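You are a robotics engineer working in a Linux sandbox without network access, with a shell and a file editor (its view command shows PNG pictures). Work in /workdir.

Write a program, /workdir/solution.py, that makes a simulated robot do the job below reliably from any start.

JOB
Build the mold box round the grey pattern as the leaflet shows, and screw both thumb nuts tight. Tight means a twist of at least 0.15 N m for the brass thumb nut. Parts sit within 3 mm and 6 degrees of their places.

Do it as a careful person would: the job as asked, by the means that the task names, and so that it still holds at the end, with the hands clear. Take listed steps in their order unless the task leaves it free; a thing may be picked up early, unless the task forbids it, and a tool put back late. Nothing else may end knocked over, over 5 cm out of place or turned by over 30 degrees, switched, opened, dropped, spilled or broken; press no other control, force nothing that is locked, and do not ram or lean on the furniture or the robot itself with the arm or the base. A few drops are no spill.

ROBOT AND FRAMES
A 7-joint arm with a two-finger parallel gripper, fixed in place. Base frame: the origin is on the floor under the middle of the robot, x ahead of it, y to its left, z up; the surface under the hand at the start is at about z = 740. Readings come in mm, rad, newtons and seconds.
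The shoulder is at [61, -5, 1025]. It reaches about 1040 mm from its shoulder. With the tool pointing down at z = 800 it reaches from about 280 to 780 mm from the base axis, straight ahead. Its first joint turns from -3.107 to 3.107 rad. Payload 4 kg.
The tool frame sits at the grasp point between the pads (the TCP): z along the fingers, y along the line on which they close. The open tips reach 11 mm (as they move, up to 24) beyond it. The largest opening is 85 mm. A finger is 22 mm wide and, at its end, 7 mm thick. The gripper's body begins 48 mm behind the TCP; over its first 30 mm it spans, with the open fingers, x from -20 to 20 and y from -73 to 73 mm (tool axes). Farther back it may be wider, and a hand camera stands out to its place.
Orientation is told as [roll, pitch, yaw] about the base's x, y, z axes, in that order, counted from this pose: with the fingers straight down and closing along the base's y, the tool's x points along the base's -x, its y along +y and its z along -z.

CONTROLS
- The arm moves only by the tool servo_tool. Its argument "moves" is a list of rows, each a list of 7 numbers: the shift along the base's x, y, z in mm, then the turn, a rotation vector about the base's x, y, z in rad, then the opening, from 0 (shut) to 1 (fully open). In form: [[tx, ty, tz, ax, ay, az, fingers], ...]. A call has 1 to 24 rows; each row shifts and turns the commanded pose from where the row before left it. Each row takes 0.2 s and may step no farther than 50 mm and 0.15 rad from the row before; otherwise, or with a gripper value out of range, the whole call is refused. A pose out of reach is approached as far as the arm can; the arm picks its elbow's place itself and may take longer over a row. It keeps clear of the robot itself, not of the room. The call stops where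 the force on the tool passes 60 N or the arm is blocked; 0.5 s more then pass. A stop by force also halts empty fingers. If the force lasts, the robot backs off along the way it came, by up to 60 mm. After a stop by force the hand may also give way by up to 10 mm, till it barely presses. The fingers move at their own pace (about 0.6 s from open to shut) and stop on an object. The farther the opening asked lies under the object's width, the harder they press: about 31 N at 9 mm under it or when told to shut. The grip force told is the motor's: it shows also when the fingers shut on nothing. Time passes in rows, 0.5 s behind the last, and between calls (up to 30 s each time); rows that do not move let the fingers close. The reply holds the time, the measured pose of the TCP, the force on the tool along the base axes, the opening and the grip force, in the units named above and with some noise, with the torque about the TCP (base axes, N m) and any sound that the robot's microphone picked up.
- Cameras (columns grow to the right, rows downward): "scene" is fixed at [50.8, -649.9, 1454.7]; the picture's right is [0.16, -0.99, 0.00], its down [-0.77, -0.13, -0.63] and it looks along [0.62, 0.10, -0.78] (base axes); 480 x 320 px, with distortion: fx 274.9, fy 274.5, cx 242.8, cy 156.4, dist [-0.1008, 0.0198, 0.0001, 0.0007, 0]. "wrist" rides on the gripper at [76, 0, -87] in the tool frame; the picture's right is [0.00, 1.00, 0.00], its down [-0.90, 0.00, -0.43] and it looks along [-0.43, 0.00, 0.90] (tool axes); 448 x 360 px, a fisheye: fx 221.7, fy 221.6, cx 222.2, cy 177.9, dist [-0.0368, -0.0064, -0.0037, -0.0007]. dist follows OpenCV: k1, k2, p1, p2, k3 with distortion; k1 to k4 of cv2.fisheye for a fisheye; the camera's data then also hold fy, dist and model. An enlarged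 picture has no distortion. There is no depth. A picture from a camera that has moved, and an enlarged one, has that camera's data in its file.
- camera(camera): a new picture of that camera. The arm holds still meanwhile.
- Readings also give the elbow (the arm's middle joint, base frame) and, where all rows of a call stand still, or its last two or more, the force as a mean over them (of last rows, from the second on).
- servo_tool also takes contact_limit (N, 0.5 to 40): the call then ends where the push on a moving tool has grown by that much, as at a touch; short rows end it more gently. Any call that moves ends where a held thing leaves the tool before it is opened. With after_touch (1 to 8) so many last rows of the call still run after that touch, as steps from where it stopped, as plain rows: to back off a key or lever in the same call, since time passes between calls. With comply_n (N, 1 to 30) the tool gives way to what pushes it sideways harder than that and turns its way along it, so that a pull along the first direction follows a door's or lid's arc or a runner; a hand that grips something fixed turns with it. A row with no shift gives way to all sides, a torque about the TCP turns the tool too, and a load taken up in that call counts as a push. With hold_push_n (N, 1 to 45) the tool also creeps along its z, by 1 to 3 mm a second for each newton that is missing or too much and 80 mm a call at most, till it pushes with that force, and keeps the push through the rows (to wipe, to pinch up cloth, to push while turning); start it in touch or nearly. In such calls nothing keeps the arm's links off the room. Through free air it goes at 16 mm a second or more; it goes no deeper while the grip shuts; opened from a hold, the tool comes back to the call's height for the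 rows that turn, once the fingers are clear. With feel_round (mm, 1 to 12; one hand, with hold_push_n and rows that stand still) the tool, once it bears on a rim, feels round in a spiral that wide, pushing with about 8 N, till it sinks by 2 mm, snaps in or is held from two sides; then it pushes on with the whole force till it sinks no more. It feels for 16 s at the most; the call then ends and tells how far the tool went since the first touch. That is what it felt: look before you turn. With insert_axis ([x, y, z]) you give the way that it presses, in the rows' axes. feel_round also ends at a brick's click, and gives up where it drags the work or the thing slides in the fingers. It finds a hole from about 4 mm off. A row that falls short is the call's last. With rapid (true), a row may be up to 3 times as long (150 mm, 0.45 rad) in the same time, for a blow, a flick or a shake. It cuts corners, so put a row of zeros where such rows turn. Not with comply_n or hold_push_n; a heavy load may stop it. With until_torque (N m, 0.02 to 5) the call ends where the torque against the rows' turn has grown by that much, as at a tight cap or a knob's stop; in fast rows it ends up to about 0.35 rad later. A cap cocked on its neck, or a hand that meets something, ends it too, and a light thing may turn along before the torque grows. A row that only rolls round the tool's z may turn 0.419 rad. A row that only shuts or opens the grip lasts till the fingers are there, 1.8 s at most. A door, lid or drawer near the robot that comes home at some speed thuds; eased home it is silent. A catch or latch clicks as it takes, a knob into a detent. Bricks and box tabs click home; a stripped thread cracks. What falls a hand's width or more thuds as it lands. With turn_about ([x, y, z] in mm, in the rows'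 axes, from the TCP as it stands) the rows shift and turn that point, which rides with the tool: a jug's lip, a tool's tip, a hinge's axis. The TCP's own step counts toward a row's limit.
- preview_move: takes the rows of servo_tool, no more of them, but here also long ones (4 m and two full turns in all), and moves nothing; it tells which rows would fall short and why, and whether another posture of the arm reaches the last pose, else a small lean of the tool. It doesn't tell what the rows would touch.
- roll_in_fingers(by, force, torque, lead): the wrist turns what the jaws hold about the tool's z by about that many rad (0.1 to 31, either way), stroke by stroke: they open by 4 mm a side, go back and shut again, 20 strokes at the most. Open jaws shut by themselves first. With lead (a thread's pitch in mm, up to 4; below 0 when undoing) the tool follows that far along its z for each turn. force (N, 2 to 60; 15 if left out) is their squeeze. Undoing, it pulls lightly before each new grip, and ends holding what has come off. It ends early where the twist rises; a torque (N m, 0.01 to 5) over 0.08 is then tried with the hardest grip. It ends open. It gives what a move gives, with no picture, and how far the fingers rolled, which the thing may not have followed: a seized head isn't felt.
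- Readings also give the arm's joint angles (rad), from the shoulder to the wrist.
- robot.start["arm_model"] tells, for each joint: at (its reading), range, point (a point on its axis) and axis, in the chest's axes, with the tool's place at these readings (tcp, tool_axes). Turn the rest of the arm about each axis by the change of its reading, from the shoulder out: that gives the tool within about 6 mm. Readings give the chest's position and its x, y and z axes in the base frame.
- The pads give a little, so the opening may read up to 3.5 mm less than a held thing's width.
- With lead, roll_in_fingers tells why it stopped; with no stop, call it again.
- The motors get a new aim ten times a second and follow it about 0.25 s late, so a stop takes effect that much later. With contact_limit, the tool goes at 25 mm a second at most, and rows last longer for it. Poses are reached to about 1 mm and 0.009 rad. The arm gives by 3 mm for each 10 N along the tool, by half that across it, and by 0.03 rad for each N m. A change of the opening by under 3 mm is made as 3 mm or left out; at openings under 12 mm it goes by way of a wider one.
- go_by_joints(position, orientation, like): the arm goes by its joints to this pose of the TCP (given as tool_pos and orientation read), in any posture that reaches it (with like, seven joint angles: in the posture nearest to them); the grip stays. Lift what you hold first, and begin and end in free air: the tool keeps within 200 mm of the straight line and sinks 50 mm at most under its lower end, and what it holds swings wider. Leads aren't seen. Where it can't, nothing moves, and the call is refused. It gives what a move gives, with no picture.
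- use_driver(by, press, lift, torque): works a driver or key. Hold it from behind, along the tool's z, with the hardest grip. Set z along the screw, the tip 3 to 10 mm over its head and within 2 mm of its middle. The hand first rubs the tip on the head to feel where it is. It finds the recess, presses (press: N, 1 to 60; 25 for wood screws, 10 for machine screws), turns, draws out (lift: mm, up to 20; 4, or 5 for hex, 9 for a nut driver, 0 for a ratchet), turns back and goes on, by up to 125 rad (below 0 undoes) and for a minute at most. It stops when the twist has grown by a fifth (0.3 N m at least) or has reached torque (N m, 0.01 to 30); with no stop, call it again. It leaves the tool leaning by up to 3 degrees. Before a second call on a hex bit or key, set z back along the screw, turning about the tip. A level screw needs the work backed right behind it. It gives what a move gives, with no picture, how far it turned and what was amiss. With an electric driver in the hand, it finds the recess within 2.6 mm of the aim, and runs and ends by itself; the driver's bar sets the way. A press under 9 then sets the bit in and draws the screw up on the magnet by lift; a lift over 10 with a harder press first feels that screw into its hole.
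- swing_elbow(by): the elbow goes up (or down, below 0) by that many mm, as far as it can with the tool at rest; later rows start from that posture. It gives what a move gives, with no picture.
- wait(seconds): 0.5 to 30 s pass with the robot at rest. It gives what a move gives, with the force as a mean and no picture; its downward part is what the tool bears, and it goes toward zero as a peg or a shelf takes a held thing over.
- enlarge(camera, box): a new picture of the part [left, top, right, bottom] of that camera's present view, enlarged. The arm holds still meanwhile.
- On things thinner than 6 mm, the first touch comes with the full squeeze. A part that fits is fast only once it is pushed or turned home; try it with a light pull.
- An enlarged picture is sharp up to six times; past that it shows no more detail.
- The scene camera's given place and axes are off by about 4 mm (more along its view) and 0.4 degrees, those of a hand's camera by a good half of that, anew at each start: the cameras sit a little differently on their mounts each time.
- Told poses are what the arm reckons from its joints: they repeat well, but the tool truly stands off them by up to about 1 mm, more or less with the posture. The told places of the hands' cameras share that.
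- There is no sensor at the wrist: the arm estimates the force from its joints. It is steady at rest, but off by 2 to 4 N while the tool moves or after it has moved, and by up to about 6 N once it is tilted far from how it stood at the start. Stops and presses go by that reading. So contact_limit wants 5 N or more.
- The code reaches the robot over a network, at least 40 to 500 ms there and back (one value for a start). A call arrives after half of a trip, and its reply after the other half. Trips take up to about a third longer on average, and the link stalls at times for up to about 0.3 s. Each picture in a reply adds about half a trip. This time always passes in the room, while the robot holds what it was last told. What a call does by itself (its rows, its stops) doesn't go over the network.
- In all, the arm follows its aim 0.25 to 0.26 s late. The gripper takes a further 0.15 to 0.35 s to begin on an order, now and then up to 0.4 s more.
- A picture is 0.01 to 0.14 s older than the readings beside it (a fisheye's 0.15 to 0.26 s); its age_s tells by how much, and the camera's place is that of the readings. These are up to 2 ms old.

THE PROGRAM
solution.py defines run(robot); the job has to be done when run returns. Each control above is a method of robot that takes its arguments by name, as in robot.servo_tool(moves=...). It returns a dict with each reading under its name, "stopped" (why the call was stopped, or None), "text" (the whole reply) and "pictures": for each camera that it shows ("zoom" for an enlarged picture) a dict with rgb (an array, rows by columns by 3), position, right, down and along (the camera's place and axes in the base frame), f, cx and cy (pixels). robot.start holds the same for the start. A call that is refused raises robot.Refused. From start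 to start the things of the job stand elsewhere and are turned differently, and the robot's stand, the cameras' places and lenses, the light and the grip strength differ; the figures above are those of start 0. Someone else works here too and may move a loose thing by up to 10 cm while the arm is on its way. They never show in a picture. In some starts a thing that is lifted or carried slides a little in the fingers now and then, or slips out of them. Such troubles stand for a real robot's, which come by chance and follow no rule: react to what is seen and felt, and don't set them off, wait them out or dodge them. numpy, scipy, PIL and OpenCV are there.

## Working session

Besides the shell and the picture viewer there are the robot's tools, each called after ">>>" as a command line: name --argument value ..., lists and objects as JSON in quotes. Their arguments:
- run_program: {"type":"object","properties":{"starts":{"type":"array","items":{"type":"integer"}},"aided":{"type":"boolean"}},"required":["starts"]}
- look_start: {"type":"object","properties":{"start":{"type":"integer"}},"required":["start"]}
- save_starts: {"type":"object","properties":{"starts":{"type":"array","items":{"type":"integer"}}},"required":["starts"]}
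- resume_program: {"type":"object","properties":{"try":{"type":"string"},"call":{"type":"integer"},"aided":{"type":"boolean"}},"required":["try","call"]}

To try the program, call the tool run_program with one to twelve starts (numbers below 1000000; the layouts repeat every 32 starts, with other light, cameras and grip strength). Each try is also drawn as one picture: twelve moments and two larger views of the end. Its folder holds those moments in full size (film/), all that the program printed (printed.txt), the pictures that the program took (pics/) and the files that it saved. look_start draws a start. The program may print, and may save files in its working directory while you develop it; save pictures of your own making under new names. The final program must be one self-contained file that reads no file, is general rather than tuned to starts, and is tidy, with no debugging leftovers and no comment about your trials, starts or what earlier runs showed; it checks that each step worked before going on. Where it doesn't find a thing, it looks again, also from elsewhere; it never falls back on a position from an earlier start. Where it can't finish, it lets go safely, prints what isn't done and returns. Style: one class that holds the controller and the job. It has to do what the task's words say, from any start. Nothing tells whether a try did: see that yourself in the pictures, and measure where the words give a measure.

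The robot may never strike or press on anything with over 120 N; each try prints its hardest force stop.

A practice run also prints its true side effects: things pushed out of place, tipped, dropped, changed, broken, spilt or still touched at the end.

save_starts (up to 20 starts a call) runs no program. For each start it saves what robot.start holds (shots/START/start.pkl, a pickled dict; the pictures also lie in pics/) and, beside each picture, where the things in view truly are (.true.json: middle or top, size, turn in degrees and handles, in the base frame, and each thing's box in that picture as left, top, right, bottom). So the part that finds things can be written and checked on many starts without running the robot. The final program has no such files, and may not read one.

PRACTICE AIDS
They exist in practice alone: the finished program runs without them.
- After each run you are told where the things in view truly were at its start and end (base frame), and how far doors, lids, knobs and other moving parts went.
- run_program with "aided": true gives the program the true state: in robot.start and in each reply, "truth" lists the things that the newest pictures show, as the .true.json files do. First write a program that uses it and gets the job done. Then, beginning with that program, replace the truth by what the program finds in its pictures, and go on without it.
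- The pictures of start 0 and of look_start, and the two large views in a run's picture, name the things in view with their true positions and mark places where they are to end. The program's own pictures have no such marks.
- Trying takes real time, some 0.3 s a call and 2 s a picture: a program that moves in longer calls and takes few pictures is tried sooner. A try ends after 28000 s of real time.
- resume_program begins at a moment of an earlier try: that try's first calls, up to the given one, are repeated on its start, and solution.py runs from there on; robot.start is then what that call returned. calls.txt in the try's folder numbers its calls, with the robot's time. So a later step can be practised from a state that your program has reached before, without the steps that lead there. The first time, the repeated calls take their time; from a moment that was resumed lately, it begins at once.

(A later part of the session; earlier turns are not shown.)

```bash
cd /workdir && ls && sh build.sh && wc -l mold.py parts/* && cat solution.py tracer.py && cat parts/00_head.py parts/05_tools.py parts/07_shapes.py parts/10_motion.py
```

```text
__pycache__
build.sh
cal.pkl
cal0.npy
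dev.py
ed.py
exp_hard.py
g1.py
g2.py
geo.py
lib.py
mold.py
mont.py
parts
pics
runs
shots
solution.py
start0
t1.py
t10.py
t2.py
t3.py
t4.py
t5.py
t6.py
t7.py
t8.py
t9.py
tr.py
tracer.py
vm.py
  1297 mold.py
    65 parts/00_head.py
    57 parts/05_tools.py
   112 parts/07_shapes.py
   179 parts/10_motion.py
   275 parts/20_see.py
   239 parts/30_find.py
   265 parts/40_grip.py
   105 parts/50_job.py
  2594 total
import sys; sys.path.insert(0,'/workdir')
from mold import MoldBoxBuilder
import tracer
def run(robot):
    tracer.make(MoldBoxBuilder)(robot).run()
"""dev only: logging subclass"""
import sys,time,pickle,copy,traceback,types; sys.path.insert(0,'/workdir')
import numpy as np, cv2
np.set_printoptions(precision=2,suppress=True,linewidth=220)
def make(Base):
  class T(Base):
    def __init__(s,robot):
        s.log=open('log.txt','w',buffering=1); s.nv=0; s.calls=0; s.depth=0
        outer=s
        class R:
            def __getattr__(_,k):
                f=getattr(robot,k)
                if not callable(f) or k=='Refused': return f
                def g(**kw):
                    outer.calls+=1; r=f(**kw)
                    if k not in('servo_tool','enlarge','preview_move') or r.get('stopped') or 'feel_round' in kw or 'out of reach' in r['text']:
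                        outer.p('  <%s %s> %s'%(k,{a:b for a,b in kw.items() if a!='moves'},(r.get('stopped') or '')[:90] if k=='servo_tool' and 'feel_round' not in kw and r.get('stopped') else [l for l in r['text'].split('\n') if not l.startswith(('t:','tool_pos','orient','joint','elbow','chest','grip_'))]),r.get('tool_pos'),r.get('force'))
                    return r
                return g
        super().__init__(R())
    def p(s,*a): print('%4d %5.0f'%(s.calls,getattr(s,'reply',{}).get('t',0)),*a,file=s.log)
    def ps(s,P):
        if P is None: return None
        return '%s t%.1f y%.1f'%(P[:3,3].round(1),np.degrees(np.arccos(min(1,abs(P[2,2])))),np.degrees(np.arctan2(P[1,0],P[0,0])))
    def picture(s,*a):
        v=super().picture(*a); s.nv+=1; v['id']=s.nv
        pickle.dump(dict(view={k:x for k,x in v.items()},state=s.state()),open('v%03d.pkl'%s.nv,'wb')); return v
    def state(s): return copy.deepcopy({k:getattr(s,k) for k in s.__dict__ if k not in('log','robot','shapes','hands','reply')})
    def snap(s,tag):
        pickle.dump(dict(state=s.state(),start=s.robot.start),open('state_%d_%s.pkl'%(s.calls,tag.replace(' ','_')),'wb'))
    def find_base(s,a): super().find_base(a); s.p('find_base',a.round(),s.ps(s.base))
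    def calibrate(s): super().calibrate(); s.p('calibrated',s.ps(s.base),'table %.2f'%s.table,s.mount*[1,1,1,1e3,1e3,1e3],s.cast)
    def survey(s,*a): super().survey(*a); s.p('survey',{k:[P[:2,3].round().tolist() for P in v[:3]] for k,v in s.loose.items()})
    def build_in(s,n): s.snap(n); s.p('=== build',n,time.strftime('%H:%M:%S')); super().build_in(n)
    def tighten(s,n): s.snap('tighten%d'%n); s.p('=== tighten',n); super().tighten(n)
    def best_fit(s,v,n,seeds): r=super().best_fit(v,n,seeds); s.p('best_fit',n,[x['id'] for x in v],s.ps(r[0]),'%.2f'%r[1]); return r
    def examine(s,n,g):
        r=super().examine(n,g)
        if not r: s.p('examine failed',n,s.nv,g[:3,3].round())
        return r
    def plan_grip(s,n,P):
        t=time.process_time(); r=super().plan_grip(n,P); g=np.linalg.inv(r[0])@P
        s.p('plan',s.ps(r[0]),'roll %.2f stretch %.0f'%(s.roll(r[0]),s.stretch(r[0])),r[1:],'grip',s.ps(g),'%.1fs'%(time.process_time()-t)); return r
    def pick(s,*a): r=super().pick(*a); s.p('picked w',s.width,s.ps(s.held[1])); return r
    def fit(s,*a,**k): r=super().fit(*a,**k); s.fits.append(r[1]); del s.fits[:-80]; return r
    fits=[]
    def refit_grip(s,v):
        try: super().refit_grip(v)
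        finally: s.p('grip',v['id'],s.ps(s.held[1]),'ax',s.held[1][:2,2].round(3)*1000,'%.2f'%max(s.fits[-75:]))
    def refit_base(s,v): r=super().refit_base(v); s.p('base',v['id'],s.base[:2,3].round(2),'%.2f'%np.degrees(np.arctan2(s.base[1,0],s.base[0,0])),'%.2f'%max(s.fits[-2:])); return r
    def align(s,g): c=s.calls; super().align(g); s.p('align',(s.calls-c)//2,(s.at-g)[:3,3],'%.1f mrad'%(1e3*s.apart(s.at,g)[1]),'roll %.2f stretch %.0f'%(s.roll(g),s.stretch(g)))
    def lower(s,g): r=super().lower(g); s.p('lower',r,(s.at-g)[:3,3]); return r
    def inspect(s,n,k):
        r=super().inspect(n,k); s.p('inspect',n,k,s.nv,None if r[0] is None else s.ps(np.linalg.inv(s.base@s.seat(n,k))@r[0]),'%.2f'%max(s.fits[-7:])); return r
    def set_down(s): s.p('set_down'); super().set_down(); s.p('set down at',s.ps(s.at))
    def recover(s): s.p('!!! recover',sys.exc_info()[1]); super().recover()
  return T
"""Builds the mold box of the leaflet: pattern, blue walls, orange walls, clamp bar, thumb nuts, pouring cone.

Things are found by fitting their known shapes to the edges in the hand camera's pictures.
Lengths are in mm and angles in rad; a pose is a 4 x 4 matrix in the robot's base frame.
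"""
from itertools import product

import cv2
import numpy as np
from scipy.spatial import ConvexHull
from scipy.spatial.transform import Rotation

TURN = 2 * np.pi
UP = np.array([0.0, 0.0, 1.0])
DOWN = np.diag([-1.0, 1.0, -1.0])      # the tool's axes at orientation [0, 0, 0]

TABLE = 740.0                          # the table's height, until it has been felt
BOARD = 9.0                            # the project board's thickness
STUD = 72.0                            # the studs' distance from the base's middle
SHARP = 0.8                            # faces whose normals agree less than this meet in a visible edge
CLEAR = 130.0                          # height over the table at which the empty hand clears everything
CARRY = 160.0                          # the same with a part in it
THREAD = 6.6                           # how far a nut screws down from where it first rests on its stud
TWIST = 0.25                           # N m to which the nuts are tightened

# The logarithms of red over green and of green over blue.
COLOURS = {"grey": (0.01, 0.01), "black": (-0.01, -0.12), "brown": (0.15, 0.15), "wood": (0.09, 0.27),
           "blue": (-0.53, -0.43), "orange": (0.55, 0.58), "brass": (0.17, 0.65)}

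# The parts in the leaflet's order. seats: x, y, z and heading of the part's middle, from the middle of the base's top.
# entry: how far over its seat it first meets anything. width: between the fingers. waist: where it is gripped,
# over its middle. depths: how far the fingertips may go past the waist, the best first.
PARTS = {
    "pattern": dict(seats=[(0, 0, 4, 0)], entry=4, width=48.5, waist=2.5, depths=(4.5, 2.5, 0.5, -0.5)),
    "blue wall": dict(seats=[(0, y, 18, 0) for y in (38, -38)], entry=4, width=5, waist=14, depths=(10, 6)),
    "orange wall": dict(seats=[(x, 0, 18, TURN / 4) for x in (41, -41)], entry=44, width=5, waist=14, depths=(6, 4)),
    "bar": dict(seats=[(0, 0, 45.4, 0)], entry=23.6, width=24, waist=0, depths=(3.5, 2.5, 1.5, 0.5, -0.5, -1.5)),
    "nut": dict(seats=[(x, 0, 57.4 + THREAD, 0) for x in (STUD, -STUD)], entry=7, width=28, waist=2.5, depths=(6, 4, 2)),
    "cone": dict(seats=[(0, 0, 56.4, 0)], entry=12, width=36, waist=13, depths=(7, 5, 3)),
}


class MoldBoxBuilder:
    def __init__(self, robot):
        self.robot = robot
        self.take(robot.start)
        self.aim = self.at                 # the commanded pose
        self.opening = min(1.0, self.width / 85.0)
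        arm = robot.start["arm_model"]
        joints = np.array(arm["point"])
        self.shoulder = np.array(robot.start["chest position"]) + [*joints[0, :2], joints[1, 2]]
        self.arm_length = np.linalg.norm(joints[3] - joints[1]) + np.linalg.norm(joints[5] - joints[3])
        self.hand_length = np.linalg.norm(arm["tcp"] - joints[5])
        self.lens = np.linalg.inv(self.at) @ self.told(robot.start["pictures"]["wrist"])
        self.mount = np.zeros(6)           # how the hand's camera sits off its told place
        self.cast = np.zeros(2)            # its colour cast
        self.hands = {}
        self.shapes = self.make_shapes()
        self.table = TABLE
        self.board = self.base = None
        self.fixtures = []                 # name and pose of the racks and the holder
        self.loose = {name: [] for name in PARTS}    # the poses at which parts seem to lie, the likeliest first
        self.built = {}                    # (name, seat number): the part's pose on the base
        self.held = None                   # name and pose in the tool's frame
        self.tight = set()
    # ------------------------------------------------------------------ geometry

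    @staticmethod
    def unit(vector):
        return vector / np.maximum(np.linalg.norm(vector, axis=-1, keepdims=True), 1e-12)

    @staticmethod
    def turn(vector):
        return cv2.Rodrigues(np.array(vector, float))[0]

    @staticmethod
    def pose(point, axes=np.eye(3)):
        pose = np.eye(4)
        pose[:3, :3], pose[:3, 3] = axes, point
        return pose

    @staticmethod
    def carried(pose, points):
        return points @ pose[:3, :3].T + pose[:3, 3]

    @staticmethod
    def ring(count, phase=0.0):
        angles = phase + np.arange(count) * TURN / count
        return np.c_[np.cos(angles), np.sin(angles), np.zeros(count)]

    @staticmethod
    def apart(a, b):
        """The distance and the angle between two poses."""
        cosine = (np.trace(a[:3, :3].T @ b[:3, :3]) - 1) / 2
        return np.linalg.norm(a[:3, 3] - b[:3, 3]), np.arccos(np.clip(cosine, -1, 1))

    def shifted(self, pose, shift):
        return self.pose(pose[:3, 3] + shift, pose[:3, :3])

    def nudge(self, change):
        return self.pose(change[:3], self.turn(change[3:]))

    def told(self, picture):
        """A camera's pose as the robot tells it."""
        axes = np.array([picture["right"], picture["down"], picture["along"]], float).T
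        return self.pose(picture["position"], Rotation.from_matrix(axes).as_matrix())

    @staticmethod
    def project(view, points):
        """The pixels at which a view shows the points."""
        x, y, z = ((points - view["eye"][:3, 3]) @ view["eye"][:3, :3]).T
        k = view.get("dist", np.zeros(5))
        if view.get("model") == "fisheye":
            radius = np.hypot(x, y) + 1e-9
            angle = np.arctan2(radius, z)
            scale = angle * np.polyval([k[3], k[2], k[1], k[0], 1], angle ** 2) / radius
        else:
            scale = 1 / np.maximum(z, 1e-3)
            square = np.minimum((x * x + y * y) * scale ** 2, 4)
            scale = scale * (1 + k[0] * square + k[1] * square ** 2)
        return np.c_[view["cx"] + view["f"] * x * scale, view["cy"] + view.get("fy", view["f"]) * y * scale]


    # ------------------------------------------------------------------ shapes

    def prism(self, polygon, heights, scales=(1, 1), spacing=3.0, axes=np.eye(3), centre=(0, 0, 0), rims=(0, 1, 2)):
        """A body's edges (point, direction, the two faces' normals), skin (point, normal) and hull (planes)."""
        flat = np.array(polygon, float)[:, :2]
        loops = [np.c_[flat * scale, np.full(len(flat), z)] @ axes.T + centre for z, scale in zip(heights, scales)]
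        sides = [self.unit(np.cross(np.roll(low, -1, 0) - low, high - low)) for low, high in zip(loops, loops[1:])]
        faces = [np.tile(-axes[:, 2], (len(flat), 1)), *sides, np.tile(axes[:, 2], (len(flat), 1))]
        lines = [line for low, high, side in zip(loops, loops[1:], sides)
                 for line in zip(low, high, side, np.roll(side, 1, 0))]
        lines += [line for k, loop in enumerate(loops) if k in rims
                  for line in zip(loop, np.roll(loop, -1, 0), faces[k], faces[k + 1])]
        edges, skin = [], []
        for a, b, n, m in lines:
            count = max(1, round(np.linalg.norm(b - a) / spacing))
            for point in a + (b - a) * (np.arange(count)[:, None] + 0.5) / count:
                edges.append((point, self.unit(b - a), n, m))
                if n @ m < SHARP:
                    skin += [(point - 1.6 * self.unit(q - p * (p @ q)), p) for p, q in ((n, m), (m, n))]
        corners = np.concatenate(loops)
        planes = np.unique(ConvexHull(corners).equations.round(6), axis=0)
        return dict(edges=np.array(edges), skin=np.array(skin), hulls=[planes], corners=corners)

    def block(self, length, width, *heights, **options):
        outline = np.array([[1, 1], [-1, 1], [-1, -1], [1, -1]]) * [length / 2, width / 2]
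        return self.prism(outline, heights, **options)

    def disc(self, radius, *heights, **options):
        return self.prism(self.ring(32 if radius > 10 else 16) * radius, heights, **options)

    @staticmethod
    def mouth(body, end=1):
        """The upper (end 1) or lower (end -1) rim of a body, as the mouth of a hole."""
        edges = body["edges"][(end * body["edges"][:, 2:, 2] > 0.9).any(1)]
        edges[:, 2:, :2] *= -1
        return dict(edges=edges, skin=body["skin"][:0], hulls=[], corners=body["corners"][:0])

    @staticmethod
    def joined(*pieces, **facts):
        shape = {key: np.concatenate([piece[key] for piece in pieces]) for key in ("edges", "skin", "corners")}
        shape["hulls"] = [hull for piece in pieces for hull in piece["hulls"]]
        shape["radius"] = np.linalg.norm(shape["corners"], axis=1).max()
        return dict(shape, **facts)

    def wall(self, length, slot, sign, colour):
        """A wall along x with two slots, open upward (sign 1) or downward (sign -1)."""
        outline = [(-length / 2, -22), (length / 2, -22), (length / 2, 22)]
        for x in (slot, -slot):
            side = [(4.65, 22), (3.15, 20.5), (3.15, -0.7)]
            outline += [(x + u, z) for u, z in side] + [(x - u, z) for u, z in side[::-1]]
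        body = self.prism(outline + [(-length / 2, 22)], (-2.5, 2.5), spacing=2, axes=self.turn([sign * TURN / 4, 0, 0]))
        end = length / 2 - slot - 3.15
        filling = [self.block(length, 5, *sorted((-22 * sign, -0.7 * sign))), self.block(2 * slot - 6.3, 5, -22, 22)]
        filling += [self.block(end, 5, -22, 22, centre=(x * (length - end) / 2, 0, 0)) for x in (-1, 1)]
        return self.joined(dict(body, hulls=self.joined(*filling)["hulls"]), colour=colour, folds=2)

    def bar(self):
        """The clamp bar; its end holes can be seen through."""
        holes = [self.disc(radius, -5, 5, centre=(x, 0, 0)) for x, radius in ((-STUD, 3.55), (0, 6.6), (STUD, 3.55))]
        filling = [self.block(170, 8.4, -5, 5, centre=(0, y, 0)) for y in (-7.8, 7.8)]
        filling += [self.block(length, 24, -5, 5, centre=(x, 0, 0)) for x, length in ((-80.3, 9.4), (0, 136.8), (80.3, 9.4))]
        body = dict(self.block(170, 24, -5, 5, spacing=4), hulls=self.joined(*filling)["hulls"])
        return self.joined(body, *map(self.mouth, holes), self.mouth(holes[0], -1), self.mouth(holes[2], -1),
                           colour="black", folds=2)

    def make_shapes(self):
        """The things of the job, each about its middle; the base and the board about the middle of their tops."""
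        hollows = [self.block(113.4, 6.3, -4, 0, centre=(0, y, 0), spacing=7) for y in (-38, 38)]
        hollows += [self.block(6.3, 107.4, -4, 0, centre=(x, 0, 0), spacing=7) for x in (-41, 41)]
        hollows += [self.prism(self.ring(6) * 29.04, (-4, 0), spacing=6)]
        studs = [self.disc(*size, centre=(x, 0, 0), rims=[1], spacing=6)
                 for x in (-STUD, STUD) for size in ((7, 0, 40.4), (3, 40.4, 63.5))]
        return {
            "board": self.joined(self.block(760, 330, -BOARD, 0, spacing=12, rims=[1]), colour="brown", folds=2),
            "base": self.joined(self.block(176, 128, -16, 0, rims=[1]), *studs, *map(self.mouth, hollows),
                                colour=None, folds=2),
            "pattern": self.joined(self.prism(self.ring(6) * 28.2, (-8, 8), (1, 0.975)), colour="grey", folds=6),
            "blue wall": self.wall(112, 41, 1, "blue"),
            "orange wall": self.wall(106, 38, -1, "orange"),
            "bar": self.bar(),
            "nut": self.joined(self.disc(14.05, -2, 7), self.disc(7.5, -7, -2, rims=[0]),
                               self.mouth(self.disc(3.4, -7, 7)), colour="brass", folds=0),
            "cone": self.joined(self.disc(18, -6, 8, 18, scales=(0.5, 1, 1)), self.disc(6, -17, -6, rims=[0]),
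                                self.mouth(self.disc(16, 0, 18)), colour="grey", folds=0),
            "leaflet": self.joined(self.block(900, 40, 0, 400, spacing=60, axes=self.turn([-0.5, 0, 0]))),
            "rack": self.joined(self.block(120, 14, -3, 3), colour="wood", folds=2),
            "holder": self.joined(self.block(24, 24, -5, 5), self.mouth(self.block(13, 13, 0, 5)),
                                  colour="wood", folds=4),
        }

    @staticmethod
    def tip(width):
        """How far the fingers reach beyond the TCP at an opening."""
        return np.sqrt(57 ** 2 - (width / 2 - 6) ** 2) - 32.6

    def hand(self, width):
        """The gripper's shape at an opening, in the tool's frame; its last hull is the camera."""
        width = round(width)
        if width not in self.hands:
            y, z, pieces = width / 2, self.tip(width), []
            for side in (1, -1):
                axes = np.array([[0, 0, side], [side, 0, 0], [0, 1, 0]])
                for half, outline in ((11, [(y, z), (y, z - 38), (y + 15, z - 38), (y + 8, z - 19), (y + 7.5, z)]),
                                      (14, [(y + 3, z - 38), (y + 3, z - 52), (y + 33, z - 58), (y + 33, z - 47),
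                                            (y + 15, z - 38)]),
                                      (20, [(y + 2, z - 41), (2, -83), (45, -90), (y + 33, z - 58)])):
                    pieces.append(self.prism(outline, (-half, half), axes=axes, spacing=3 if half < 12 else 6))
            pieces += [self.block(62, 90, -150, -72, spacing=9), self.disc(50, -330, -130, spacing=25),
                       self.block(70, 60, -135, -78, centre=(66, 0, 0), spacing=9)]
            self.hands[width] = self.joined(*pieces)
        return self.hands[width]
    # ------------------------------------------------------------------ the arm

    def take(self, reply):
        """Notes the readings of a reply."""
        self.reply = reply
        self.at = self.pose(reply["tool_pos"], Rotation.from_euler("xyz", reply["orientation"]).as_matrix() @ DOWN)
        self.width = reply["grip_width"]
        return reply

    def attitude(self, tool):
        """A tool pose's lean (a rotation vector) and its heading about the vertical."""
        axis = np.cross(-UP, tool[:3, 2])
        lean = axis / max(np.linalg.norm(axis), 1e-9) * np.arccos(np.clip(-tool[2, 2], -1, 1))
        level = self.turn(-lean) @ tool[:3, :3] @ DOWN
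        return lean, np.arctan2(level[1, 0], level[0, 0])

    def bearing(self, tool):
        """The direction in which the wrist lies from the shoulder."""
        wrist = tool[:3, 3] - self.hand_length * tool[:3, 2] - self.shoulder
        return np.arctan2(wrist[1], wrist[0])

    def roll(self, tool):
        """The last joint's place in its travel, 0 to 2 pi; at both ends the camera is on the robot's side."""
        return (self.attitude(tool)[1] - self.bearing(tool)) % TURN

    def stretch(self, tool):
        """How far the wrist is from the shoulder, less the arm's length."""
        return np.linalg.norm(tool[:3, 3] - self.hand_length * tool[:3, 2] - self.shoulder) - self.arm_length

    def upright(self, point, roll):
        """The tool pointing down at a point."""
        tool = self.pose(point, DOWN)
        return self.pose(point, self.turn(UP * (self.bearing(tool) + roll)) @ DOWN)

    def within_reach(self, tool, spare=12.0):
        """The pose, leaning outward just enough for the arm to reach it."""
        out = self.unit(np.cross(tool[:3, 3] - self.shoulder, UP))
        for angle in np.arange(0, 0.9, 0.004):
            leaning = self.pose(tool[:3, 3], self.turn(out * angle) @ tool[:3, :3])
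            if self.stretch(leaning) <= -spare:
                break
        return leaning

    def rows(self, path):
        """The rows that take the tool from the first pose through the others."""
        turns = [Rotation.from_matrix(b[:3, :3] @ a[:3, :3].T).as_rotvec() for a, b in zip(path, path[1:])]
        return [[float(v) for v in (*(b - a)[:3, 3], *turn, self.opening)] for a, b, turn in zip(path, path[1:], turns)]

    def follow(self, path, rest=0, **options):
        """Runs the tool through the poses, one to a row. Tells whether it got to the end."""
        path = list(path) + [path[-1]] * rest
        for first in range(0, len(path), 24):
            part = path[first:first + 24]
            rows = self.rows([self.aim] + part)
            start, self.aim = self.aim, part[-1]
            reply = self.take(self.robot.servo_tool(moves=rows, **options))
            stop = reply["stopped"] or ""
            if "row's line" in stop:
                way = self.unit(self.aim[:3, 3] - start[:3, 3])
                self.aim = self.shifted(start, way * (way @ (self.at[:3, 3] - start[:3, 3])))
            elif stop or "out of reach" in reply["text"]:
                self.aim = self.at
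            else:
                continue
            return False
        return True

    def line(self, goal, step=40.0, swing=0.13, start=None):
        """Poses on the straight way to the goal."""
        start = self.aim if start is None else start
        shift = goal[:3, 3] - start[:3, 3]
        turn = Rotation.from_matrix(goal[:3, :3] @ start[:3, :3].T).as_rotvec()
        count = int(max(np.linalg.norm(shift) / step, np.linalg.norm(turn) / swing)) + 1
        return [self.pose(start[:3, 3] + shift * s, self.turn(turn * s) @ start[:3, :3])
                for s in np.arange(1, count + 1) / count]

    def route(self, start, goal, height, step=40.0, swing=0.13):
        """Poses on the way up to a height, across and down; the wrist turns within its travel."""
        (lean0, yaw0), (lean1, _) = self.attitude(start), self.attitude(goal)
        roll = self.roll(start)
        if start is self.aim:
            roll += TURN * np.round((self.reply["joint angles"][6] + np.pi - roll) / TURN)
        yaw1 = yaw0 + self.roll(goal) - roll + self.bearing(goal) - self.bearing(start)
        a, b = (np.r_[tool[:2, 3], max(tool[2, 3], height)] for tool in (start, goal))
        across = [self.within_reach(self.pose(a + (b - a) * s, self.turn(lean0 + (lean1 - lean0) * s)
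                                              @ self.turn(UP * (yaw0 + (yaw1 - yaw0) * s)) @ DOWN))
                  for s in np.linspace(0, 1, 161)]
        fine = (self.line(across[0], 4, 0.015, start) + across + self.line(goal, 4, 0.015, across[-1]))
        path = [start]
        for tool, ahead in zip(fine, fine[1:]):
            gap, angle = self.apart(path[-1], ahead)
            if gap > step or angle > swing or (tool is across[0] and start[2, 3] < height - 3):
                path.append(tool)
        return path[1:] + [goal]

    def travel(self, goal, height=None, rest=2):
        """Takes the hand to a pose over everything on the table."""
        height = self.table + (CARRY if self.held else CLEAR) if height is None else height
        step = 30.0 if self.held else 44.0
        for _ in range(3):
            arrived = self.follow(self.route(self.aim, goal, height, step), rest)
            gap, angle = self.apart(self.at, goal)
            self.check_held()
            if arrived and gap < 2.5 and angle < 0.02:
                return
            if self.reply["stopped"]:
                self.aim = self.at
                self.follow(self.line(self.within_reach(self.shifted(self.at, UP * 25))))
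            elif not arrived:
                self.straighten()
            else:
                self.aim = self.at
        raise RuntimeError("the arm did not get to where it should")

    def straighten(self):
        """Brings the elbow back over the line from the shoulder to the hand."""
        self.take(self.robot.swing_elbow(by=300))
        self.aim = self.at

    def fingers(self, width):
        """Sets the opening and lets the fingers get there."""
        self.opening = float(np.clip(width / 85.0, 0, 1))
        self.follow([self.aim], 1)

    def feel(self, shift, force=6.0, step=2.0):
        """Moves straight until something is touched. Tells whether it was."""
        return not self.follow(self.line(self.shifted(self.aim, shift), step), contact_limit=force)

    def move(self, goal, step=20.0, rest=2):
        """Moves straight to a pose through free air."""
        if not self.follow(self.line(goal, step), rest):
            self.check_held()
            raise RuntimeError("the hand was stopped on its way")
        self.check_held()

    def align(self, goal):
        """Brings the tool to a pose more finely than a single move does; each hop overcomes the dead band."""
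        aim = goal
        for _ in range(4):
            self.move(self.pose(aim[:3, 3] + UP * 2.5, self.turn(UP * 0.02) @ aim[:3, :3]), rest=0)
            self.move(aim)
            shift, turn = (goal - self.at)[:3, 3], Rotation.from_matrix(goal[:3, :3] @ self.at[:3, :3].T).as_rotvec()
            if np.linalg.norm(shift[:2]) < 0.25 and abs(turn[2]) < 0.003:
                return
            aim = self.pose(aim[:3, 3] + 0.8 * shift, self.turn(0.8 * turn) @ aim[:3, :3])

    # ------------------------------------------------------------------ the hand's camera

    def eye(self, tool, mount=None):
        """The camera's pose for a tool pose."""
        return tool @ self.lens @ self.nudge(self.mount if mount is None else mount)

    def picture(self, points, margin=12.0):
        """An enlarged picture that takes in the points, with the tool pose that it was taken from."""
        eye, fisheye = self.eye(self.at), self.robot.start["pictures"]["wrist"]
        pixels = self.project(dict(fisheye, eye=eye), points)
        rows, columns = fisheye["rgb"].shape[:2]
        low, high = pixels.min(0), pixels.max(0)
        half = np.clip((high - low).max() / 2 + margin, 37, 150)
        u, v = np.clip((low + high) / 2, half, [columns - half, rows - half])
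        view = self.robot.enlarge(camera="wrist", box=[int(u - half), int(v - half), int(u + half), int(v + half)])
        view = dict(view["pictures"]["zoom"], width=self.width, held=self.held)
        view["tool"] = self.pose(self.at[:3, 3], self.told(view)[:3, :3] @ self.lens[:3, :3].T)
        view["eye"] = self.eye(view["tool"])
        return view

    def look_at(self, point, radius, distance, roll, slant=0.3):
        """Takes a picture of what lies round a point, seen clear of the fingers at that slant to the tool."""
        height = self.table + (CARRY if self.held else CLEAR)
        ray = np.array([-np.sin(slant), 0, np.cos(slant)])
        tool = self.upright(point, roll)
        for angle in np.arange(0, 0.9, 0.02):
            axes = self.turn(self.unit(np.cross(point - self.shoulder, UP)) * angle) @ tool[:3, :3]
            least = (height - point[2] + axes[2] @ self.lens[:3, 3]) / max(-axes[2] @ ray, 0.3)
            goal = self.pose(point - axes @ (self.lens[:3, 3] + ray * max(distance, least)), axes)
            if self.stretch(goal) < -20:
                break
        self.travel(goal)
        return self.picture(point + radius * self.ring(8) @ axes.T, 0)
```

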